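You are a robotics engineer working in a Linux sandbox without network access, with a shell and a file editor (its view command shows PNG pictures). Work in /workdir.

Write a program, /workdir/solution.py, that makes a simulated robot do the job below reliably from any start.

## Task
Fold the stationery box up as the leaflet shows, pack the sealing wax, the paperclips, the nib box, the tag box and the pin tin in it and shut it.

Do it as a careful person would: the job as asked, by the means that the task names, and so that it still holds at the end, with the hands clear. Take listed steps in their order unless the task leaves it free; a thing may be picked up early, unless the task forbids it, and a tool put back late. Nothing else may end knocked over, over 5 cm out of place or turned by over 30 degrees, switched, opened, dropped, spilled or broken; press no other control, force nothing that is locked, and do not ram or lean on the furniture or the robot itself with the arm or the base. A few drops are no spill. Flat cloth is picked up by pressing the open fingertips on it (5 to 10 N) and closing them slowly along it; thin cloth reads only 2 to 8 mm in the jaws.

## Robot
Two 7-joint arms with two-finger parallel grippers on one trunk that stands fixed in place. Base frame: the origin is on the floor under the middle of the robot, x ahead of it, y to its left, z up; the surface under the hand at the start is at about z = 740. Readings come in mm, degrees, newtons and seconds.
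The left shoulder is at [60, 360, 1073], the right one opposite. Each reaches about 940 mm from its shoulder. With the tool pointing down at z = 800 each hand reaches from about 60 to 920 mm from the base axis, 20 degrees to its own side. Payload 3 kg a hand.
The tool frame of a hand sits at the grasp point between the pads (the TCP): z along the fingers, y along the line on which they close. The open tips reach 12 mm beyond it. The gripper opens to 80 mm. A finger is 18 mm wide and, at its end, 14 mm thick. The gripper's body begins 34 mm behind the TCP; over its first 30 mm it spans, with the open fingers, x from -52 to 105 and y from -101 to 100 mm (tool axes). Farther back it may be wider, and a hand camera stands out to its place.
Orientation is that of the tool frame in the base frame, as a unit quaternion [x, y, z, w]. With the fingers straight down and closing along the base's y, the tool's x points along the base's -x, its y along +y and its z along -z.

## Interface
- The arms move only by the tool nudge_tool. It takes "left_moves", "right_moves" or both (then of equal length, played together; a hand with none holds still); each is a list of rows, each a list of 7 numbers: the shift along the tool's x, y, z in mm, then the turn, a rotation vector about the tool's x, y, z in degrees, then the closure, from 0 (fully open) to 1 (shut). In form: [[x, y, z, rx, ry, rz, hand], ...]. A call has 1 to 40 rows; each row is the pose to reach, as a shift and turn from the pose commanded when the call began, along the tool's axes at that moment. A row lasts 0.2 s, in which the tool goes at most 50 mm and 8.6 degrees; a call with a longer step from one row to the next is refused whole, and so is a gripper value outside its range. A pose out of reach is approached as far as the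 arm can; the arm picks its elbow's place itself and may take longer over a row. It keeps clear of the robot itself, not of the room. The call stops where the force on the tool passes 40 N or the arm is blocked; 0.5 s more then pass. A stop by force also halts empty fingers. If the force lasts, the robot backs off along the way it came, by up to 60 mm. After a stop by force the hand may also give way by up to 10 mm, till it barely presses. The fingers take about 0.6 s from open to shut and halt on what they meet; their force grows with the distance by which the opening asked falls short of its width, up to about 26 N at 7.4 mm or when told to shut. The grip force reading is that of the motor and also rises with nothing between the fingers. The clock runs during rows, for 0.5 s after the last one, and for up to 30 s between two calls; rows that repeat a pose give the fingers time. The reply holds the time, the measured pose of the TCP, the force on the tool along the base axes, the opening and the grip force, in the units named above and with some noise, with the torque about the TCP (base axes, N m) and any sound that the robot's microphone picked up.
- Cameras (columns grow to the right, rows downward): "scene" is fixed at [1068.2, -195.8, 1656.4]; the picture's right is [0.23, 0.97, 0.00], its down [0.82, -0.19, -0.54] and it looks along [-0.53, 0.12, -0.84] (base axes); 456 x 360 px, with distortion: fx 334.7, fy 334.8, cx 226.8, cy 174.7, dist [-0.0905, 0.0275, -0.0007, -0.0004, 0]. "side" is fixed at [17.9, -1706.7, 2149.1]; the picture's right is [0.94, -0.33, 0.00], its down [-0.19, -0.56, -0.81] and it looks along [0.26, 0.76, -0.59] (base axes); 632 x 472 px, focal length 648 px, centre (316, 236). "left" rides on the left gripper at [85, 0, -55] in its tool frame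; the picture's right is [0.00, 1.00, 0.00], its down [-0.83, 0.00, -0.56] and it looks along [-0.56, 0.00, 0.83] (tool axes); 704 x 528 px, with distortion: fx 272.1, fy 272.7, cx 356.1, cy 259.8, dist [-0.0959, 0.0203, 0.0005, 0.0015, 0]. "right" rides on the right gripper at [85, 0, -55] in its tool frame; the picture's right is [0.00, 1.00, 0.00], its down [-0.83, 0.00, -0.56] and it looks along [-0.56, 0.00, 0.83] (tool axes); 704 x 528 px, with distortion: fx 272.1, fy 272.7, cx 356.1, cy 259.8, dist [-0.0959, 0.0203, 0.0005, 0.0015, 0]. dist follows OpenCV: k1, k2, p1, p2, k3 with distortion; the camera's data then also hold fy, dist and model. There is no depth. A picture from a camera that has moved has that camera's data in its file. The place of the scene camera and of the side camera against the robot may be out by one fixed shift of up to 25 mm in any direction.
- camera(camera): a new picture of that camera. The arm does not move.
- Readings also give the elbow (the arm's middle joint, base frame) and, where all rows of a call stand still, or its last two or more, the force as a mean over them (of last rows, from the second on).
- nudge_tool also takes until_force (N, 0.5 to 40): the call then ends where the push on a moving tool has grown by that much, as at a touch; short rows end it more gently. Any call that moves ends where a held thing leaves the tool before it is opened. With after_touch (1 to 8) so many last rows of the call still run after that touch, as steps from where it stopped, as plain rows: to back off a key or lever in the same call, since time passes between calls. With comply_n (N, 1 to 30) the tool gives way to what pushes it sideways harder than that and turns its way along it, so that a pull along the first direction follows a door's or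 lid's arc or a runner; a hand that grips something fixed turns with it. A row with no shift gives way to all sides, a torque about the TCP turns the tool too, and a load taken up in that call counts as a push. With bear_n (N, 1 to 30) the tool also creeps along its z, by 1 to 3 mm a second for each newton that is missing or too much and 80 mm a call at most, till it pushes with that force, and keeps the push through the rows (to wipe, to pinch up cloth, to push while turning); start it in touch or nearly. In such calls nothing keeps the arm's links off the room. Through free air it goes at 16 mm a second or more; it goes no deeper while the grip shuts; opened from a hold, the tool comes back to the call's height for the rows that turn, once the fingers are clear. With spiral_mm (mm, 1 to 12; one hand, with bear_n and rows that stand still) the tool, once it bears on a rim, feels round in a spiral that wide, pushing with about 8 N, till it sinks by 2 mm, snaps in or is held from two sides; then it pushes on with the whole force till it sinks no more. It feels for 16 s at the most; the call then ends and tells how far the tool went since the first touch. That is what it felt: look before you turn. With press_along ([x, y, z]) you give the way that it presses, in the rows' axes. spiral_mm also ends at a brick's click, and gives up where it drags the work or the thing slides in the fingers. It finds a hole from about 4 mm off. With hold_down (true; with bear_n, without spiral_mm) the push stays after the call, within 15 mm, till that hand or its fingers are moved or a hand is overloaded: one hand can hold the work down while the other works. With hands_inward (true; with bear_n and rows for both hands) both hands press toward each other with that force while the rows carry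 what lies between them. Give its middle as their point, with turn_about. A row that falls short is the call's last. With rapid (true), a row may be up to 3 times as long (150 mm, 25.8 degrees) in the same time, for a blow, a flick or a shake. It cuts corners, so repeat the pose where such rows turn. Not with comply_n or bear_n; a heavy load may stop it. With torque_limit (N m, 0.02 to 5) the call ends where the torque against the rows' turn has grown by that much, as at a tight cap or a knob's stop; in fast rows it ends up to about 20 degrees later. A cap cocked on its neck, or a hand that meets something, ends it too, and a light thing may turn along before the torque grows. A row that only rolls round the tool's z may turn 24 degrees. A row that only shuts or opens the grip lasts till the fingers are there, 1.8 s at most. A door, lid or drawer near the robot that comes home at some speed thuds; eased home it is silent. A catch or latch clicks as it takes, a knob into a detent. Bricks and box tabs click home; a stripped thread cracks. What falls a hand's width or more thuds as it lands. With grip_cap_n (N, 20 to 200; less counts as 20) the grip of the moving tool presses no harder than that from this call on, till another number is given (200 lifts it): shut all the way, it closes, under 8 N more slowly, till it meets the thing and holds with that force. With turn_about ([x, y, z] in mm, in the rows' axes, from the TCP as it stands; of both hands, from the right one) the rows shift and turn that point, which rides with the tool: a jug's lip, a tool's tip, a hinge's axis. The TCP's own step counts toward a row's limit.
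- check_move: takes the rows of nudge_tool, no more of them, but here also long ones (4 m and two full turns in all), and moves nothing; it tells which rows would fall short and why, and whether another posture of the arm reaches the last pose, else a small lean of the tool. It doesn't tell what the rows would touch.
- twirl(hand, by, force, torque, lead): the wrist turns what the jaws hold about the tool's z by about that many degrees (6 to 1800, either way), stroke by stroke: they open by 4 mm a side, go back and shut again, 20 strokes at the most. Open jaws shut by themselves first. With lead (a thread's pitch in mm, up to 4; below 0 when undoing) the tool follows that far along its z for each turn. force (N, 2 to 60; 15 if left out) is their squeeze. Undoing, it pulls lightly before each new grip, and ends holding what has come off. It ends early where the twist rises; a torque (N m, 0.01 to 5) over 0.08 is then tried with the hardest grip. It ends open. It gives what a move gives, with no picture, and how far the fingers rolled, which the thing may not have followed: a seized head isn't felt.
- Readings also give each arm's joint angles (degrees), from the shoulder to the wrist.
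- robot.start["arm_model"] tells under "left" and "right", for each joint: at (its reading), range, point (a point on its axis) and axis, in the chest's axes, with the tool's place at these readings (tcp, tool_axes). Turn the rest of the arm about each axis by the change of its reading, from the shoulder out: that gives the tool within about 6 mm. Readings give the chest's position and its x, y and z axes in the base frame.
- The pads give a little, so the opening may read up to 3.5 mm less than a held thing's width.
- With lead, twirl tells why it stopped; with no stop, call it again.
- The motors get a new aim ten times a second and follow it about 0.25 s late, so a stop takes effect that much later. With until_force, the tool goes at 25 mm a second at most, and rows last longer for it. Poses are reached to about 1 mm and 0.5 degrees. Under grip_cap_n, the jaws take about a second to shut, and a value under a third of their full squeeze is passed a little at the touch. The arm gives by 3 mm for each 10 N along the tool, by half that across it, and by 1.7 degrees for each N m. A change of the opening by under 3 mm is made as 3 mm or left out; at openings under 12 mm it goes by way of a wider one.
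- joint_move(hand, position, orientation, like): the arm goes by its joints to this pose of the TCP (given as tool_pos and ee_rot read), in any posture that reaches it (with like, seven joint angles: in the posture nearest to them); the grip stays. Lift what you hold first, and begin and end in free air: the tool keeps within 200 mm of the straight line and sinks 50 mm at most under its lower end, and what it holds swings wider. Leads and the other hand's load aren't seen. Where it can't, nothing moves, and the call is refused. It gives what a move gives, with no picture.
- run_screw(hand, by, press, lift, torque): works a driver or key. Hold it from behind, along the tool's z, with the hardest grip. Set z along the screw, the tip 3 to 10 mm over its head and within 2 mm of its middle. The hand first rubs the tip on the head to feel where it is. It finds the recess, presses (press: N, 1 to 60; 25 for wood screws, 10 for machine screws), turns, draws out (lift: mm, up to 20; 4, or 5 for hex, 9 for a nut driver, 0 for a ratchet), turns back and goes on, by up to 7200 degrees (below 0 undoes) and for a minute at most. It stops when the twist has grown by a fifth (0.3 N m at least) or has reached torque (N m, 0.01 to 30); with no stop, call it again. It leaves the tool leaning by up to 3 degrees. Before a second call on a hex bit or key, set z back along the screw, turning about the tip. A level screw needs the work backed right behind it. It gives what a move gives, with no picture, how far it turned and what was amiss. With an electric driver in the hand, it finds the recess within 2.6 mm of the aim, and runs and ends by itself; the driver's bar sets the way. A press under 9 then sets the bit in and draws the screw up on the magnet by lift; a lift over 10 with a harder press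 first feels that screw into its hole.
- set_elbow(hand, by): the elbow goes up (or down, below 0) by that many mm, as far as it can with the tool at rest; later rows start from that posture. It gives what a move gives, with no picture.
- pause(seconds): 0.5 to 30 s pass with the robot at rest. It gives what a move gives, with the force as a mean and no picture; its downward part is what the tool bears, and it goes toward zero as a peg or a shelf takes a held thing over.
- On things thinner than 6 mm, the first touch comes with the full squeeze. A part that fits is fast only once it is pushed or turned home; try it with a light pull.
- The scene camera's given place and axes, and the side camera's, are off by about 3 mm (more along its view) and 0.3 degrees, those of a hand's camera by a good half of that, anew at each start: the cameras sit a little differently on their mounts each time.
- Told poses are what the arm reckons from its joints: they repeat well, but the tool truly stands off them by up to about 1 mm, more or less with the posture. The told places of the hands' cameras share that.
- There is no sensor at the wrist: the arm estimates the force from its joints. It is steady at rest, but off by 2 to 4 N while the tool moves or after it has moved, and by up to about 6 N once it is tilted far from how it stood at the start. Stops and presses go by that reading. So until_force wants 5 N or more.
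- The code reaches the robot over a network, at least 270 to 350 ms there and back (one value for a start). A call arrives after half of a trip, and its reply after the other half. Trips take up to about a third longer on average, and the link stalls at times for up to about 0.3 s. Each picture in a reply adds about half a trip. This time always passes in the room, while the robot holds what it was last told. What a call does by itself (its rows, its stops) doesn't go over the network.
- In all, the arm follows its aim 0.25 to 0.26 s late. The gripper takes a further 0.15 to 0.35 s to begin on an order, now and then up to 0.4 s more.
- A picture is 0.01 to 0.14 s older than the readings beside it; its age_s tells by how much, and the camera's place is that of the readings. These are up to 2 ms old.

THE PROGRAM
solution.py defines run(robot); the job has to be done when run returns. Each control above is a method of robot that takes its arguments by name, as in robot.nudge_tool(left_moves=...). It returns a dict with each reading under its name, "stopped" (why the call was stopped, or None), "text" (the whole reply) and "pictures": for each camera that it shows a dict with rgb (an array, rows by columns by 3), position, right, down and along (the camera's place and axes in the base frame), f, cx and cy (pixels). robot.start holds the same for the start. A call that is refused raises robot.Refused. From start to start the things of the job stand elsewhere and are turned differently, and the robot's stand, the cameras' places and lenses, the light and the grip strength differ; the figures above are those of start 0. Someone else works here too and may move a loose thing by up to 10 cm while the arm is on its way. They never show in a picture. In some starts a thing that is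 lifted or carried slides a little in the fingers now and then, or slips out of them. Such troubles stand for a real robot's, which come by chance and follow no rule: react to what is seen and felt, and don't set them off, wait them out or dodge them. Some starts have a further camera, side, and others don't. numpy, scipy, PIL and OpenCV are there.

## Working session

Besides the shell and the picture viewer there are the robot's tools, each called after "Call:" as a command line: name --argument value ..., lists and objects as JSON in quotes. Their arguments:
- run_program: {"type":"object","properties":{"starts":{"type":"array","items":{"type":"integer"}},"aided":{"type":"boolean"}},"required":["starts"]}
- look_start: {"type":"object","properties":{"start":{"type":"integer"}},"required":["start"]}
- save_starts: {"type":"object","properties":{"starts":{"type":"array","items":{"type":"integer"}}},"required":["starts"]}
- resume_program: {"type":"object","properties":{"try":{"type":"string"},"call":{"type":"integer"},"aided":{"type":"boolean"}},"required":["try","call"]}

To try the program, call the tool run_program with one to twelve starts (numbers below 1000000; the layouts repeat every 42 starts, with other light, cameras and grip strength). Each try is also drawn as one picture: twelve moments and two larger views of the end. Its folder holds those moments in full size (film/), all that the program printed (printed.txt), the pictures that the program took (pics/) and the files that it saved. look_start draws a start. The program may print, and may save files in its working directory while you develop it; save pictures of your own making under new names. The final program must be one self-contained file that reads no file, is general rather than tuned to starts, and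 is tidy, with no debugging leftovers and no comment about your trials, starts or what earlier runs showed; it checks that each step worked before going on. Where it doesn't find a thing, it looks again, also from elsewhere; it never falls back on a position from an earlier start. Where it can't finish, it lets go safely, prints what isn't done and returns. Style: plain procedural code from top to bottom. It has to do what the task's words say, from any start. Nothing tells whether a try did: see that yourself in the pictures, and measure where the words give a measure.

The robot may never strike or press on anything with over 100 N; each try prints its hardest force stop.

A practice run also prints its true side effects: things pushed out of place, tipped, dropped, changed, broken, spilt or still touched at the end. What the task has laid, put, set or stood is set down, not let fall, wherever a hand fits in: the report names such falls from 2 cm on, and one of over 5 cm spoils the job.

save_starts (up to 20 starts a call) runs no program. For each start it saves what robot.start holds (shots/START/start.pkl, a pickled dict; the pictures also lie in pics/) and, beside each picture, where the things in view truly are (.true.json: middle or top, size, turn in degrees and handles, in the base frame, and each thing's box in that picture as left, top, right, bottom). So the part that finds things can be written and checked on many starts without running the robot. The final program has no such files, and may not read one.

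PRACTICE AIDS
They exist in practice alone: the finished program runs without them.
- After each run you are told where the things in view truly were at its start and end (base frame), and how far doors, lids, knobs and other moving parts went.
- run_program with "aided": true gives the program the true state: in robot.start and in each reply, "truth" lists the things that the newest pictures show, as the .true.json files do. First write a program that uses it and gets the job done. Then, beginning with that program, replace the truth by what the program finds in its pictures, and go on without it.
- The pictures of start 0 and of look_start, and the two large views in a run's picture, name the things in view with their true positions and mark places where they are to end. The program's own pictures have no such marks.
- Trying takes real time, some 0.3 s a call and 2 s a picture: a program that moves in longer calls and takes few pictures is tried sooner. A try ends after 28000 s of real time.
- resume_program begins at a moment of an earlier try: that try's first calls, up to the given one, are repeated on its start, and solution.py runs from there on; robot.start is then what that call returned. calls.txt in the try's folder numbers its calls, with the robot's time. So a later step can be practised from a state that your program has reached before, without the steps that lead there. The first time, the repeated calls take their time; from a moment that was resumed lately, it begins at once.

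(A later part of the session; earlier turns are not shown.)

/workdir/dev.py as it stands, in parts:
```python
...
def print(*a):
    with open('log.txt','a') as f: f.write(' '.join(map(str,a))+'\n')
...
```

View /workdir/packed_123.png

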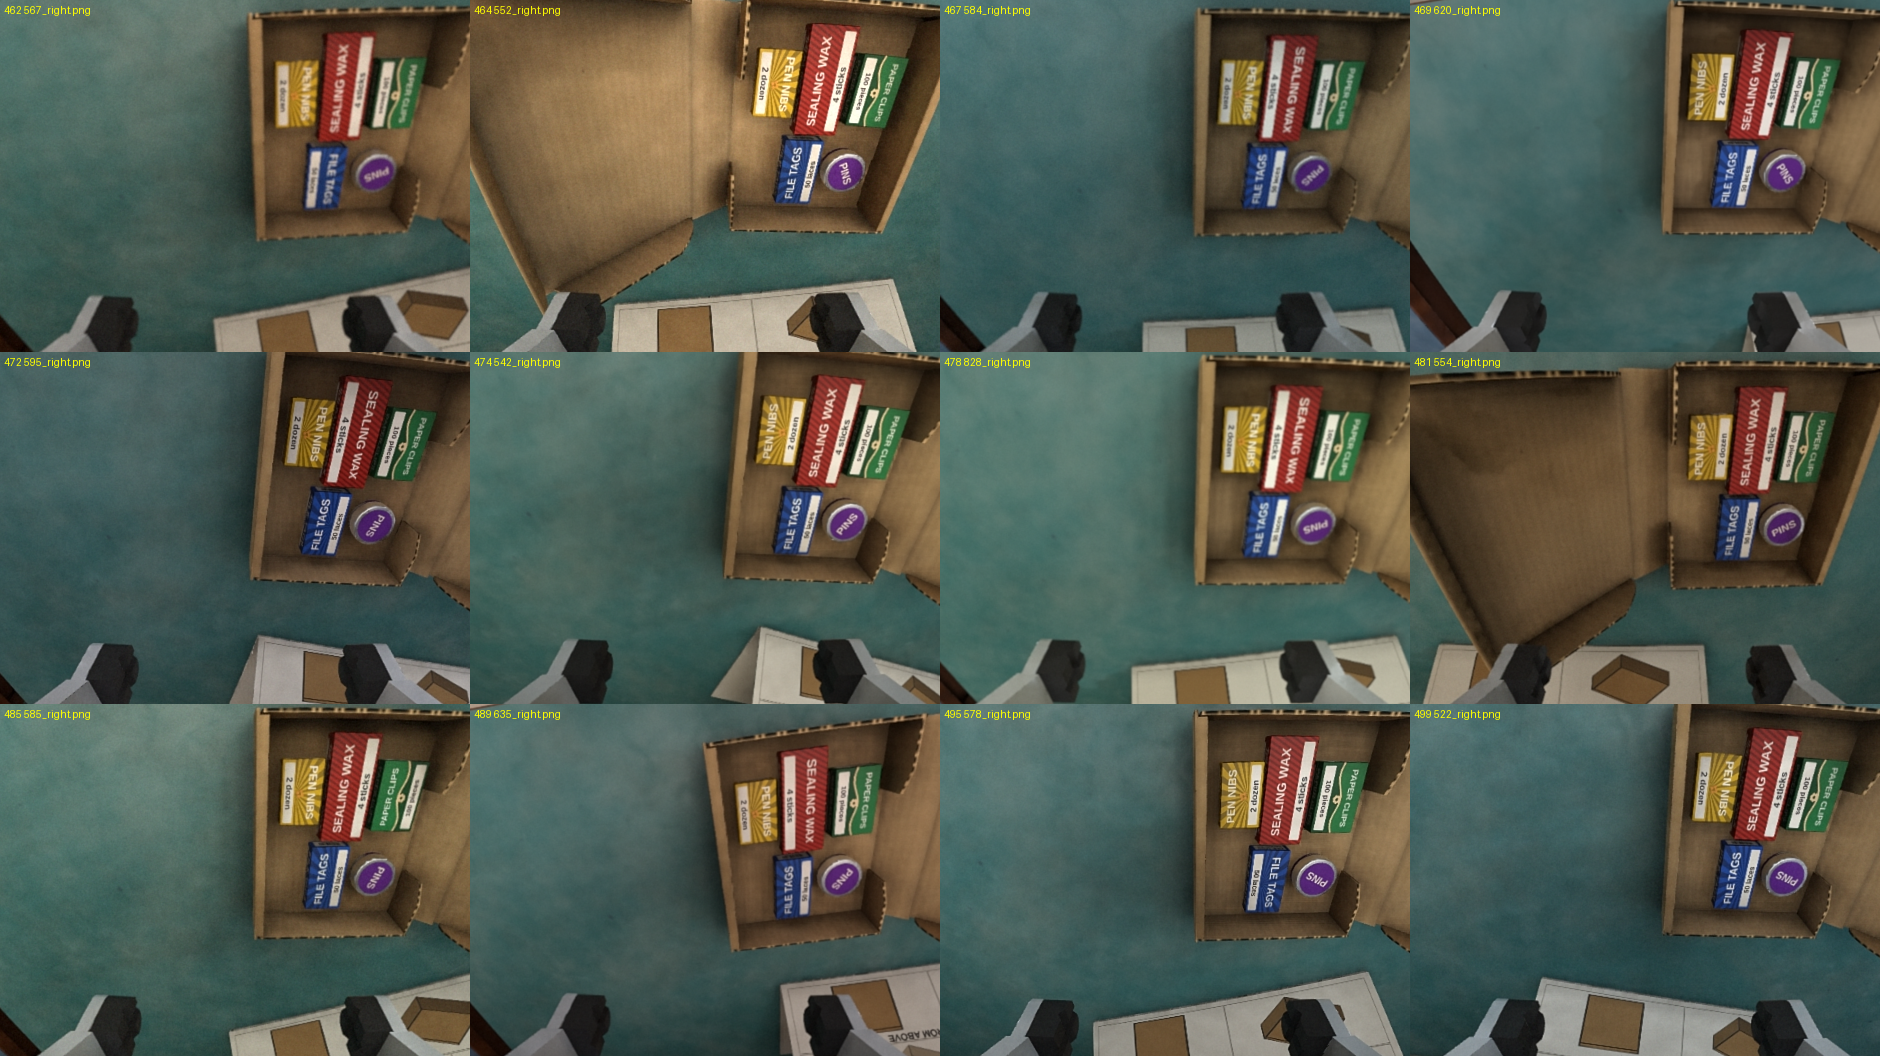

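View /workdir/shut_123.png

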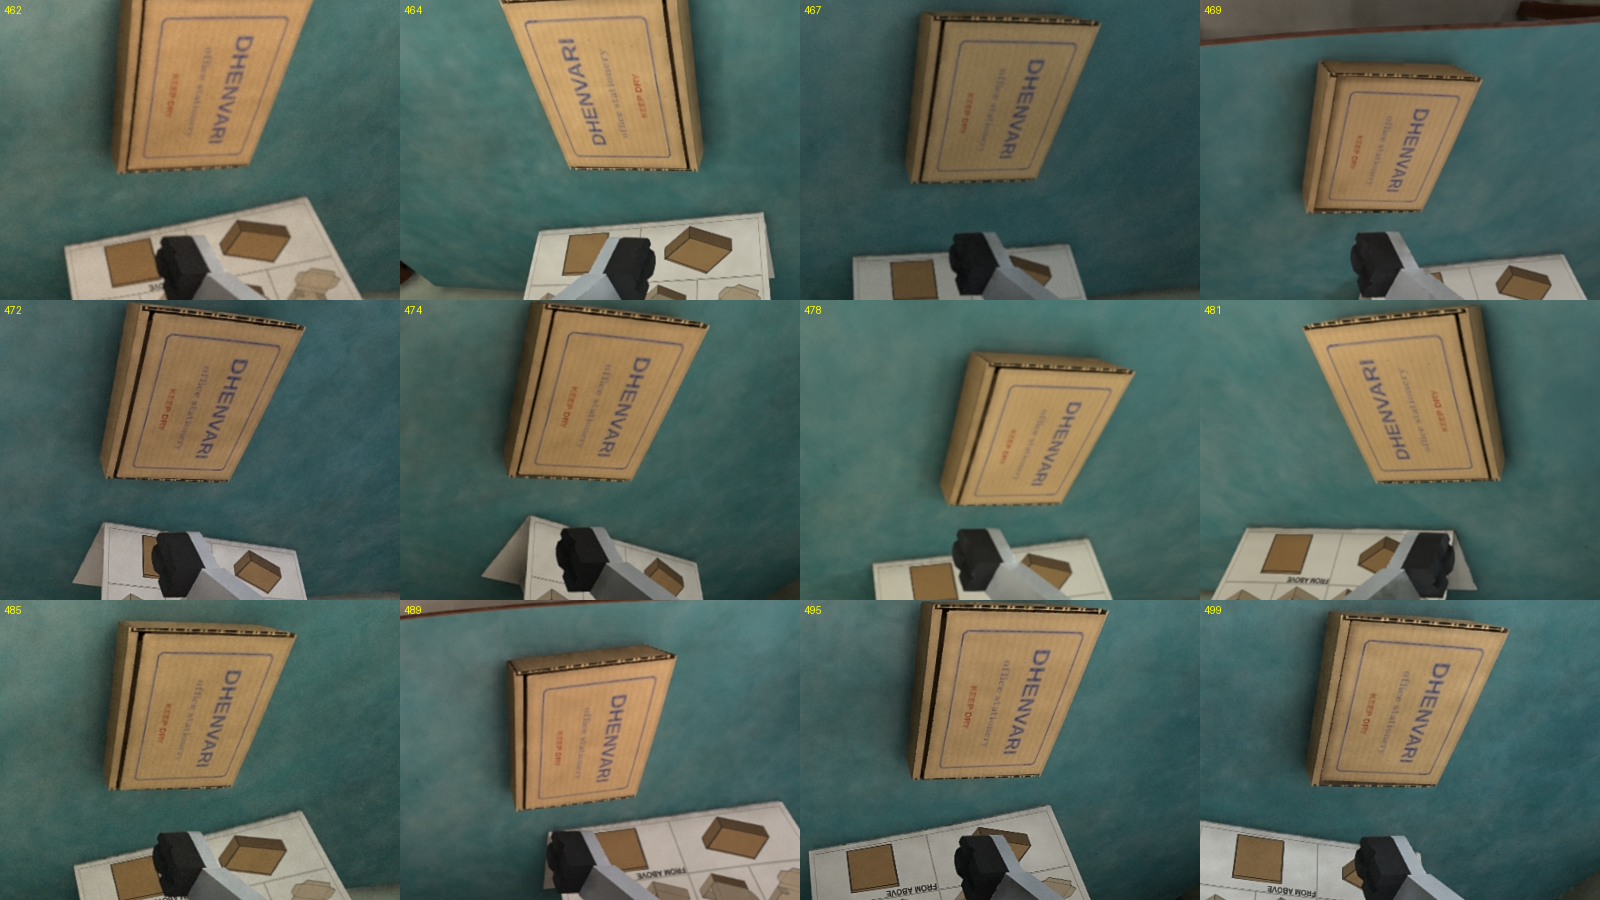

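View /workdir/runs/123_start478/film.png

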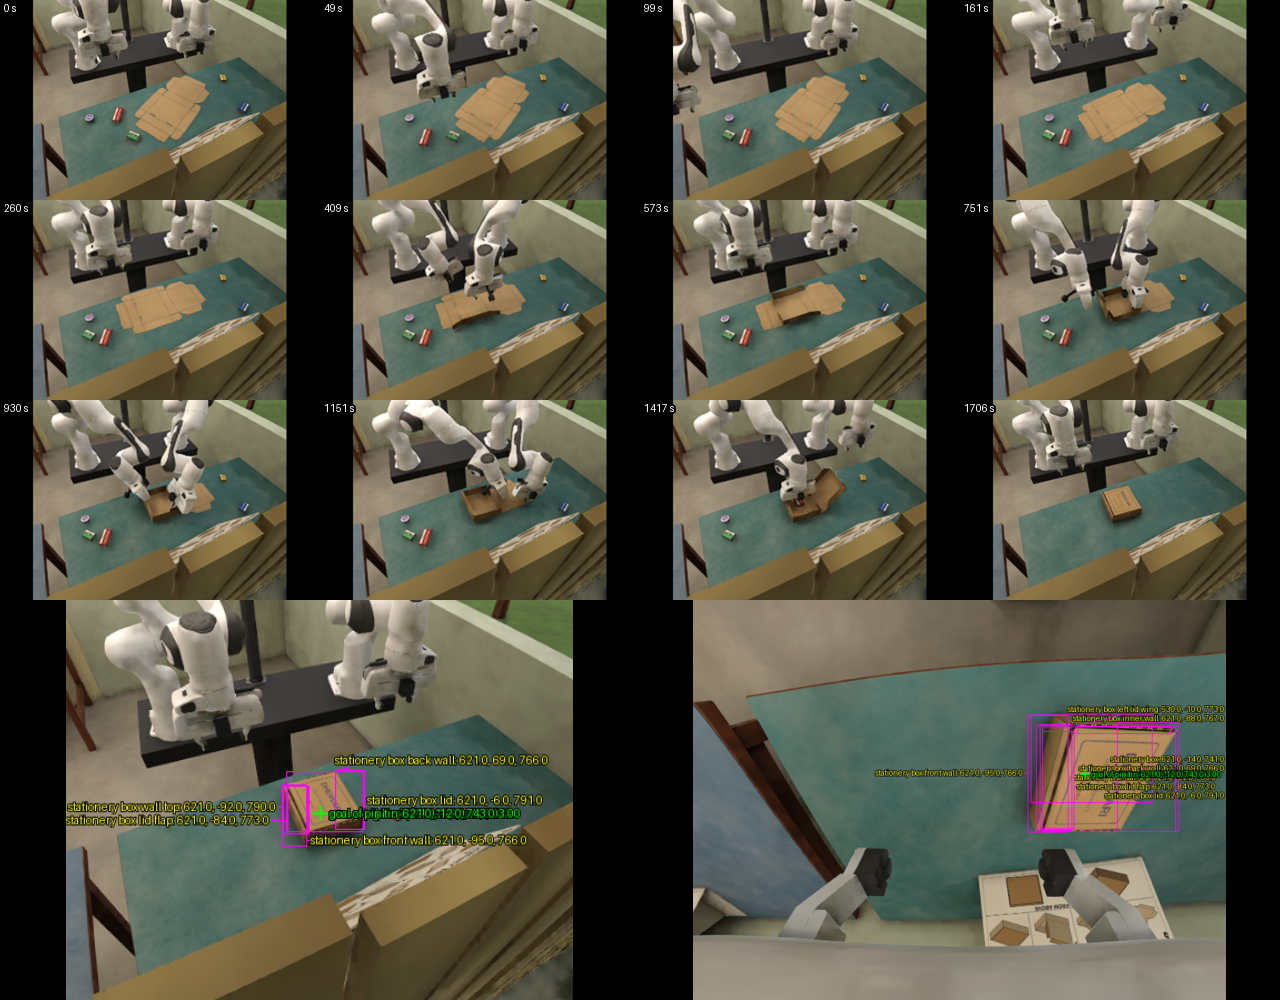

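```bash
cd /workdir && python - <<'E'
from PIL import Image, ImageDraw
import glob
d='runs/123_start478'
ps=[p for p in sorted(glob.glob(d+'/pics/*.png')) if '/000_' not in p]
L=[l.split() for l in open(d+'/calls.txt')]
cams=[int(l[0]) for l in L if l[3]=='camera']
m=dict(zip(cams,ps))
sel=[c for c in cams if 322<c<356][-6:]
print(len(cams),len(ps),sel); print(' ; '.join(' '.join(l) for l in L[322:356]))
out=Image.new('RGB',(528*2,396*3))
for i,c in enumerate(sel):
    im=Image.open(m[c]).convert('RGB').resize((528,396)); ImageDraw.Draw(im).text((4,4),str(c),fill='yellow'); out.paste(im,(i%2*528,i//2*396))
out.save('v478.png')
E
cmp solution.py solution_123.py && cmp solution.py runs/123_start478/solution.py && echo same; grep -n "^import\|^from" solution.py; grep -n "#" solution.py | grep -v "^[0-9]*:# ---" | cut -c1-150; python -m pyflakes solution.py 2>&1 | head -5
```

```text
266 266 [327, 344, 345, 352, 353, 355]
323 647.9 s nudge_tool ; 324 648.9 s nudge_tool ; 325 652.8 s nudge_tool ; 326 653.1 s camera ; 327 653.7 s camera ; 328 656.4 s nudge_tool ; 329 659.2 s nudge_tool ; 330 660.7 s nudge_tool ; 331 664.1 s nudge_tool ; 332 667.0 s nudge_tool ; 333 669.8 s nudge_tool ; 334 673.6 s nudge_tool ; 335 676.5 s nudge_tool ; 336 678.5 s nudge_tool ; 337 681.0 s nudge_tool ; 338 683.2 s nudge_tool ; 339 684.8 s nudge_tool ; 340 687.3 s nudge_tool ; 341 688.5 s nudge_tool ; 342 692.4 s nudge_tool ; 343 693.6 s nudge_tool ; 344 694.0 s camera ; 345 694.5 s camera ; 346 698.4 s nudge_tool ; 347 707.2 s nudge_tool ; 348 712.1 s nudge_tool ; 349 714.0 s pause ; 350 719.0 s nudge_tool ; 351 720.1 s nudge_tool ; 352 720.4 s camera ; 353 720.9 s camera ; 354 725.2 s nudge_tool ; 355 725.6 s camera ; 356 726.1 s camera
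same
12:from collections import namedtuple
13:from contextlib import suppress
14:from functools import partial
15:from itertools import product
16:from types import SimpleNamespace
18:import cv2
19:import numpy as np
20:from scipy import ndimage
21:from scipy.spatial import ConvexHull
22:from scipy.spatial.transform import Rotation
29:# Hinge lines and panel lengths of the flat blank.
38:# name: parent, a point of the hinge, the way out from the hinge, outline.
39:# Names that end in + or - are the mirrored panels at positive and negative x.
60:# name: length, width, height.
69:# The hand in its own axes: a finger's corners from its pad, and the spans of palm and camera.
803:# Kept free around the blank: spans toward the robot and toward the lid.
1151:# A finger's way behind the rising lid: back wall's angle, lid's angle, distance along the lid.
1154:# The same while the flap is still flat and lengthens the lid.
1495:# In the order of packing: the thing's axis along which it is gripped, how far beyond the middle
1496:# of the box it goes, and its y in the front row and in the back row.
python3.13: No module named pyflakes
```

View /workdir/v478.png

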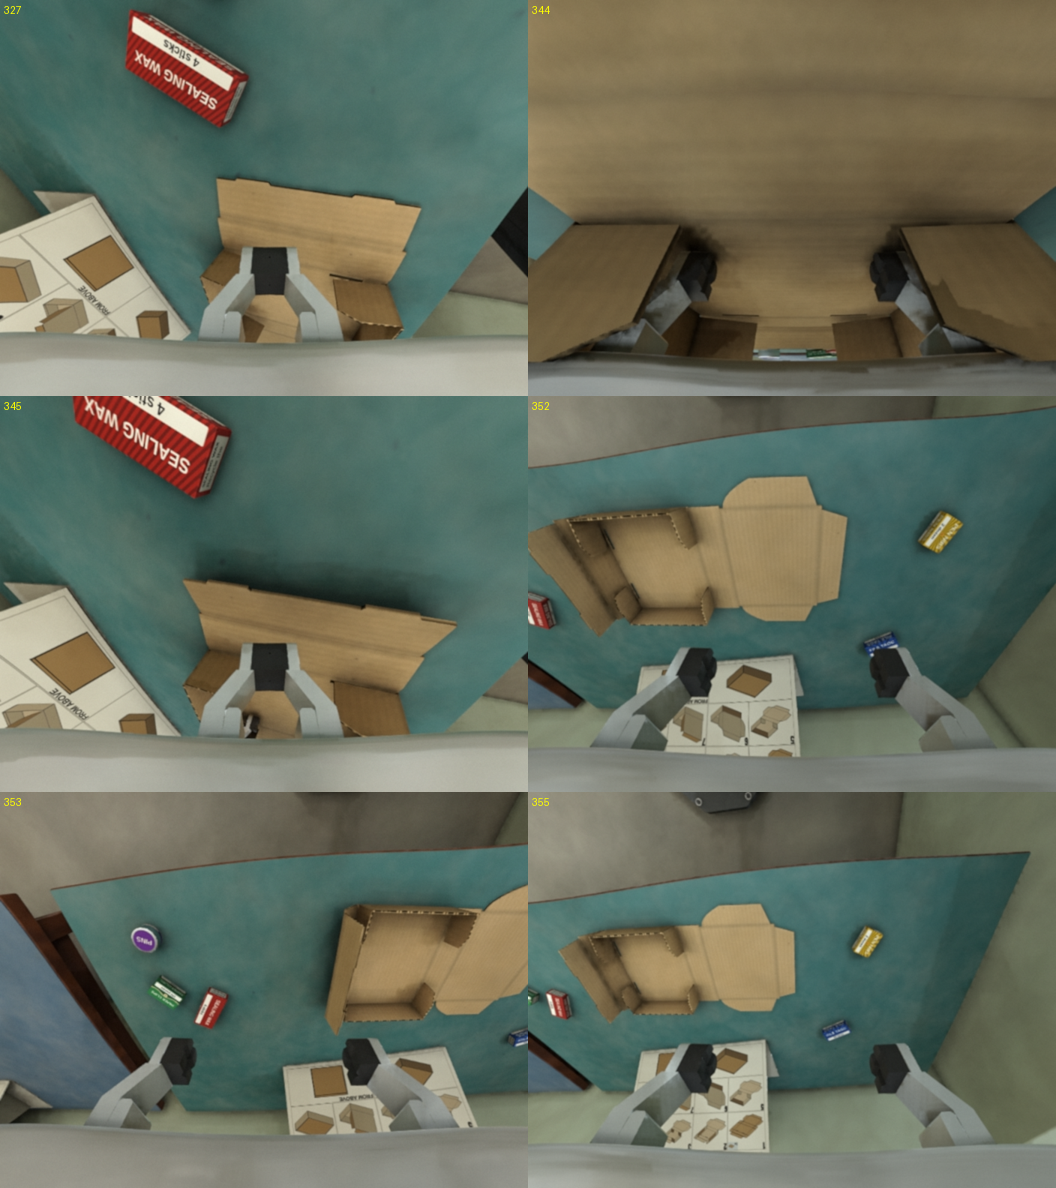

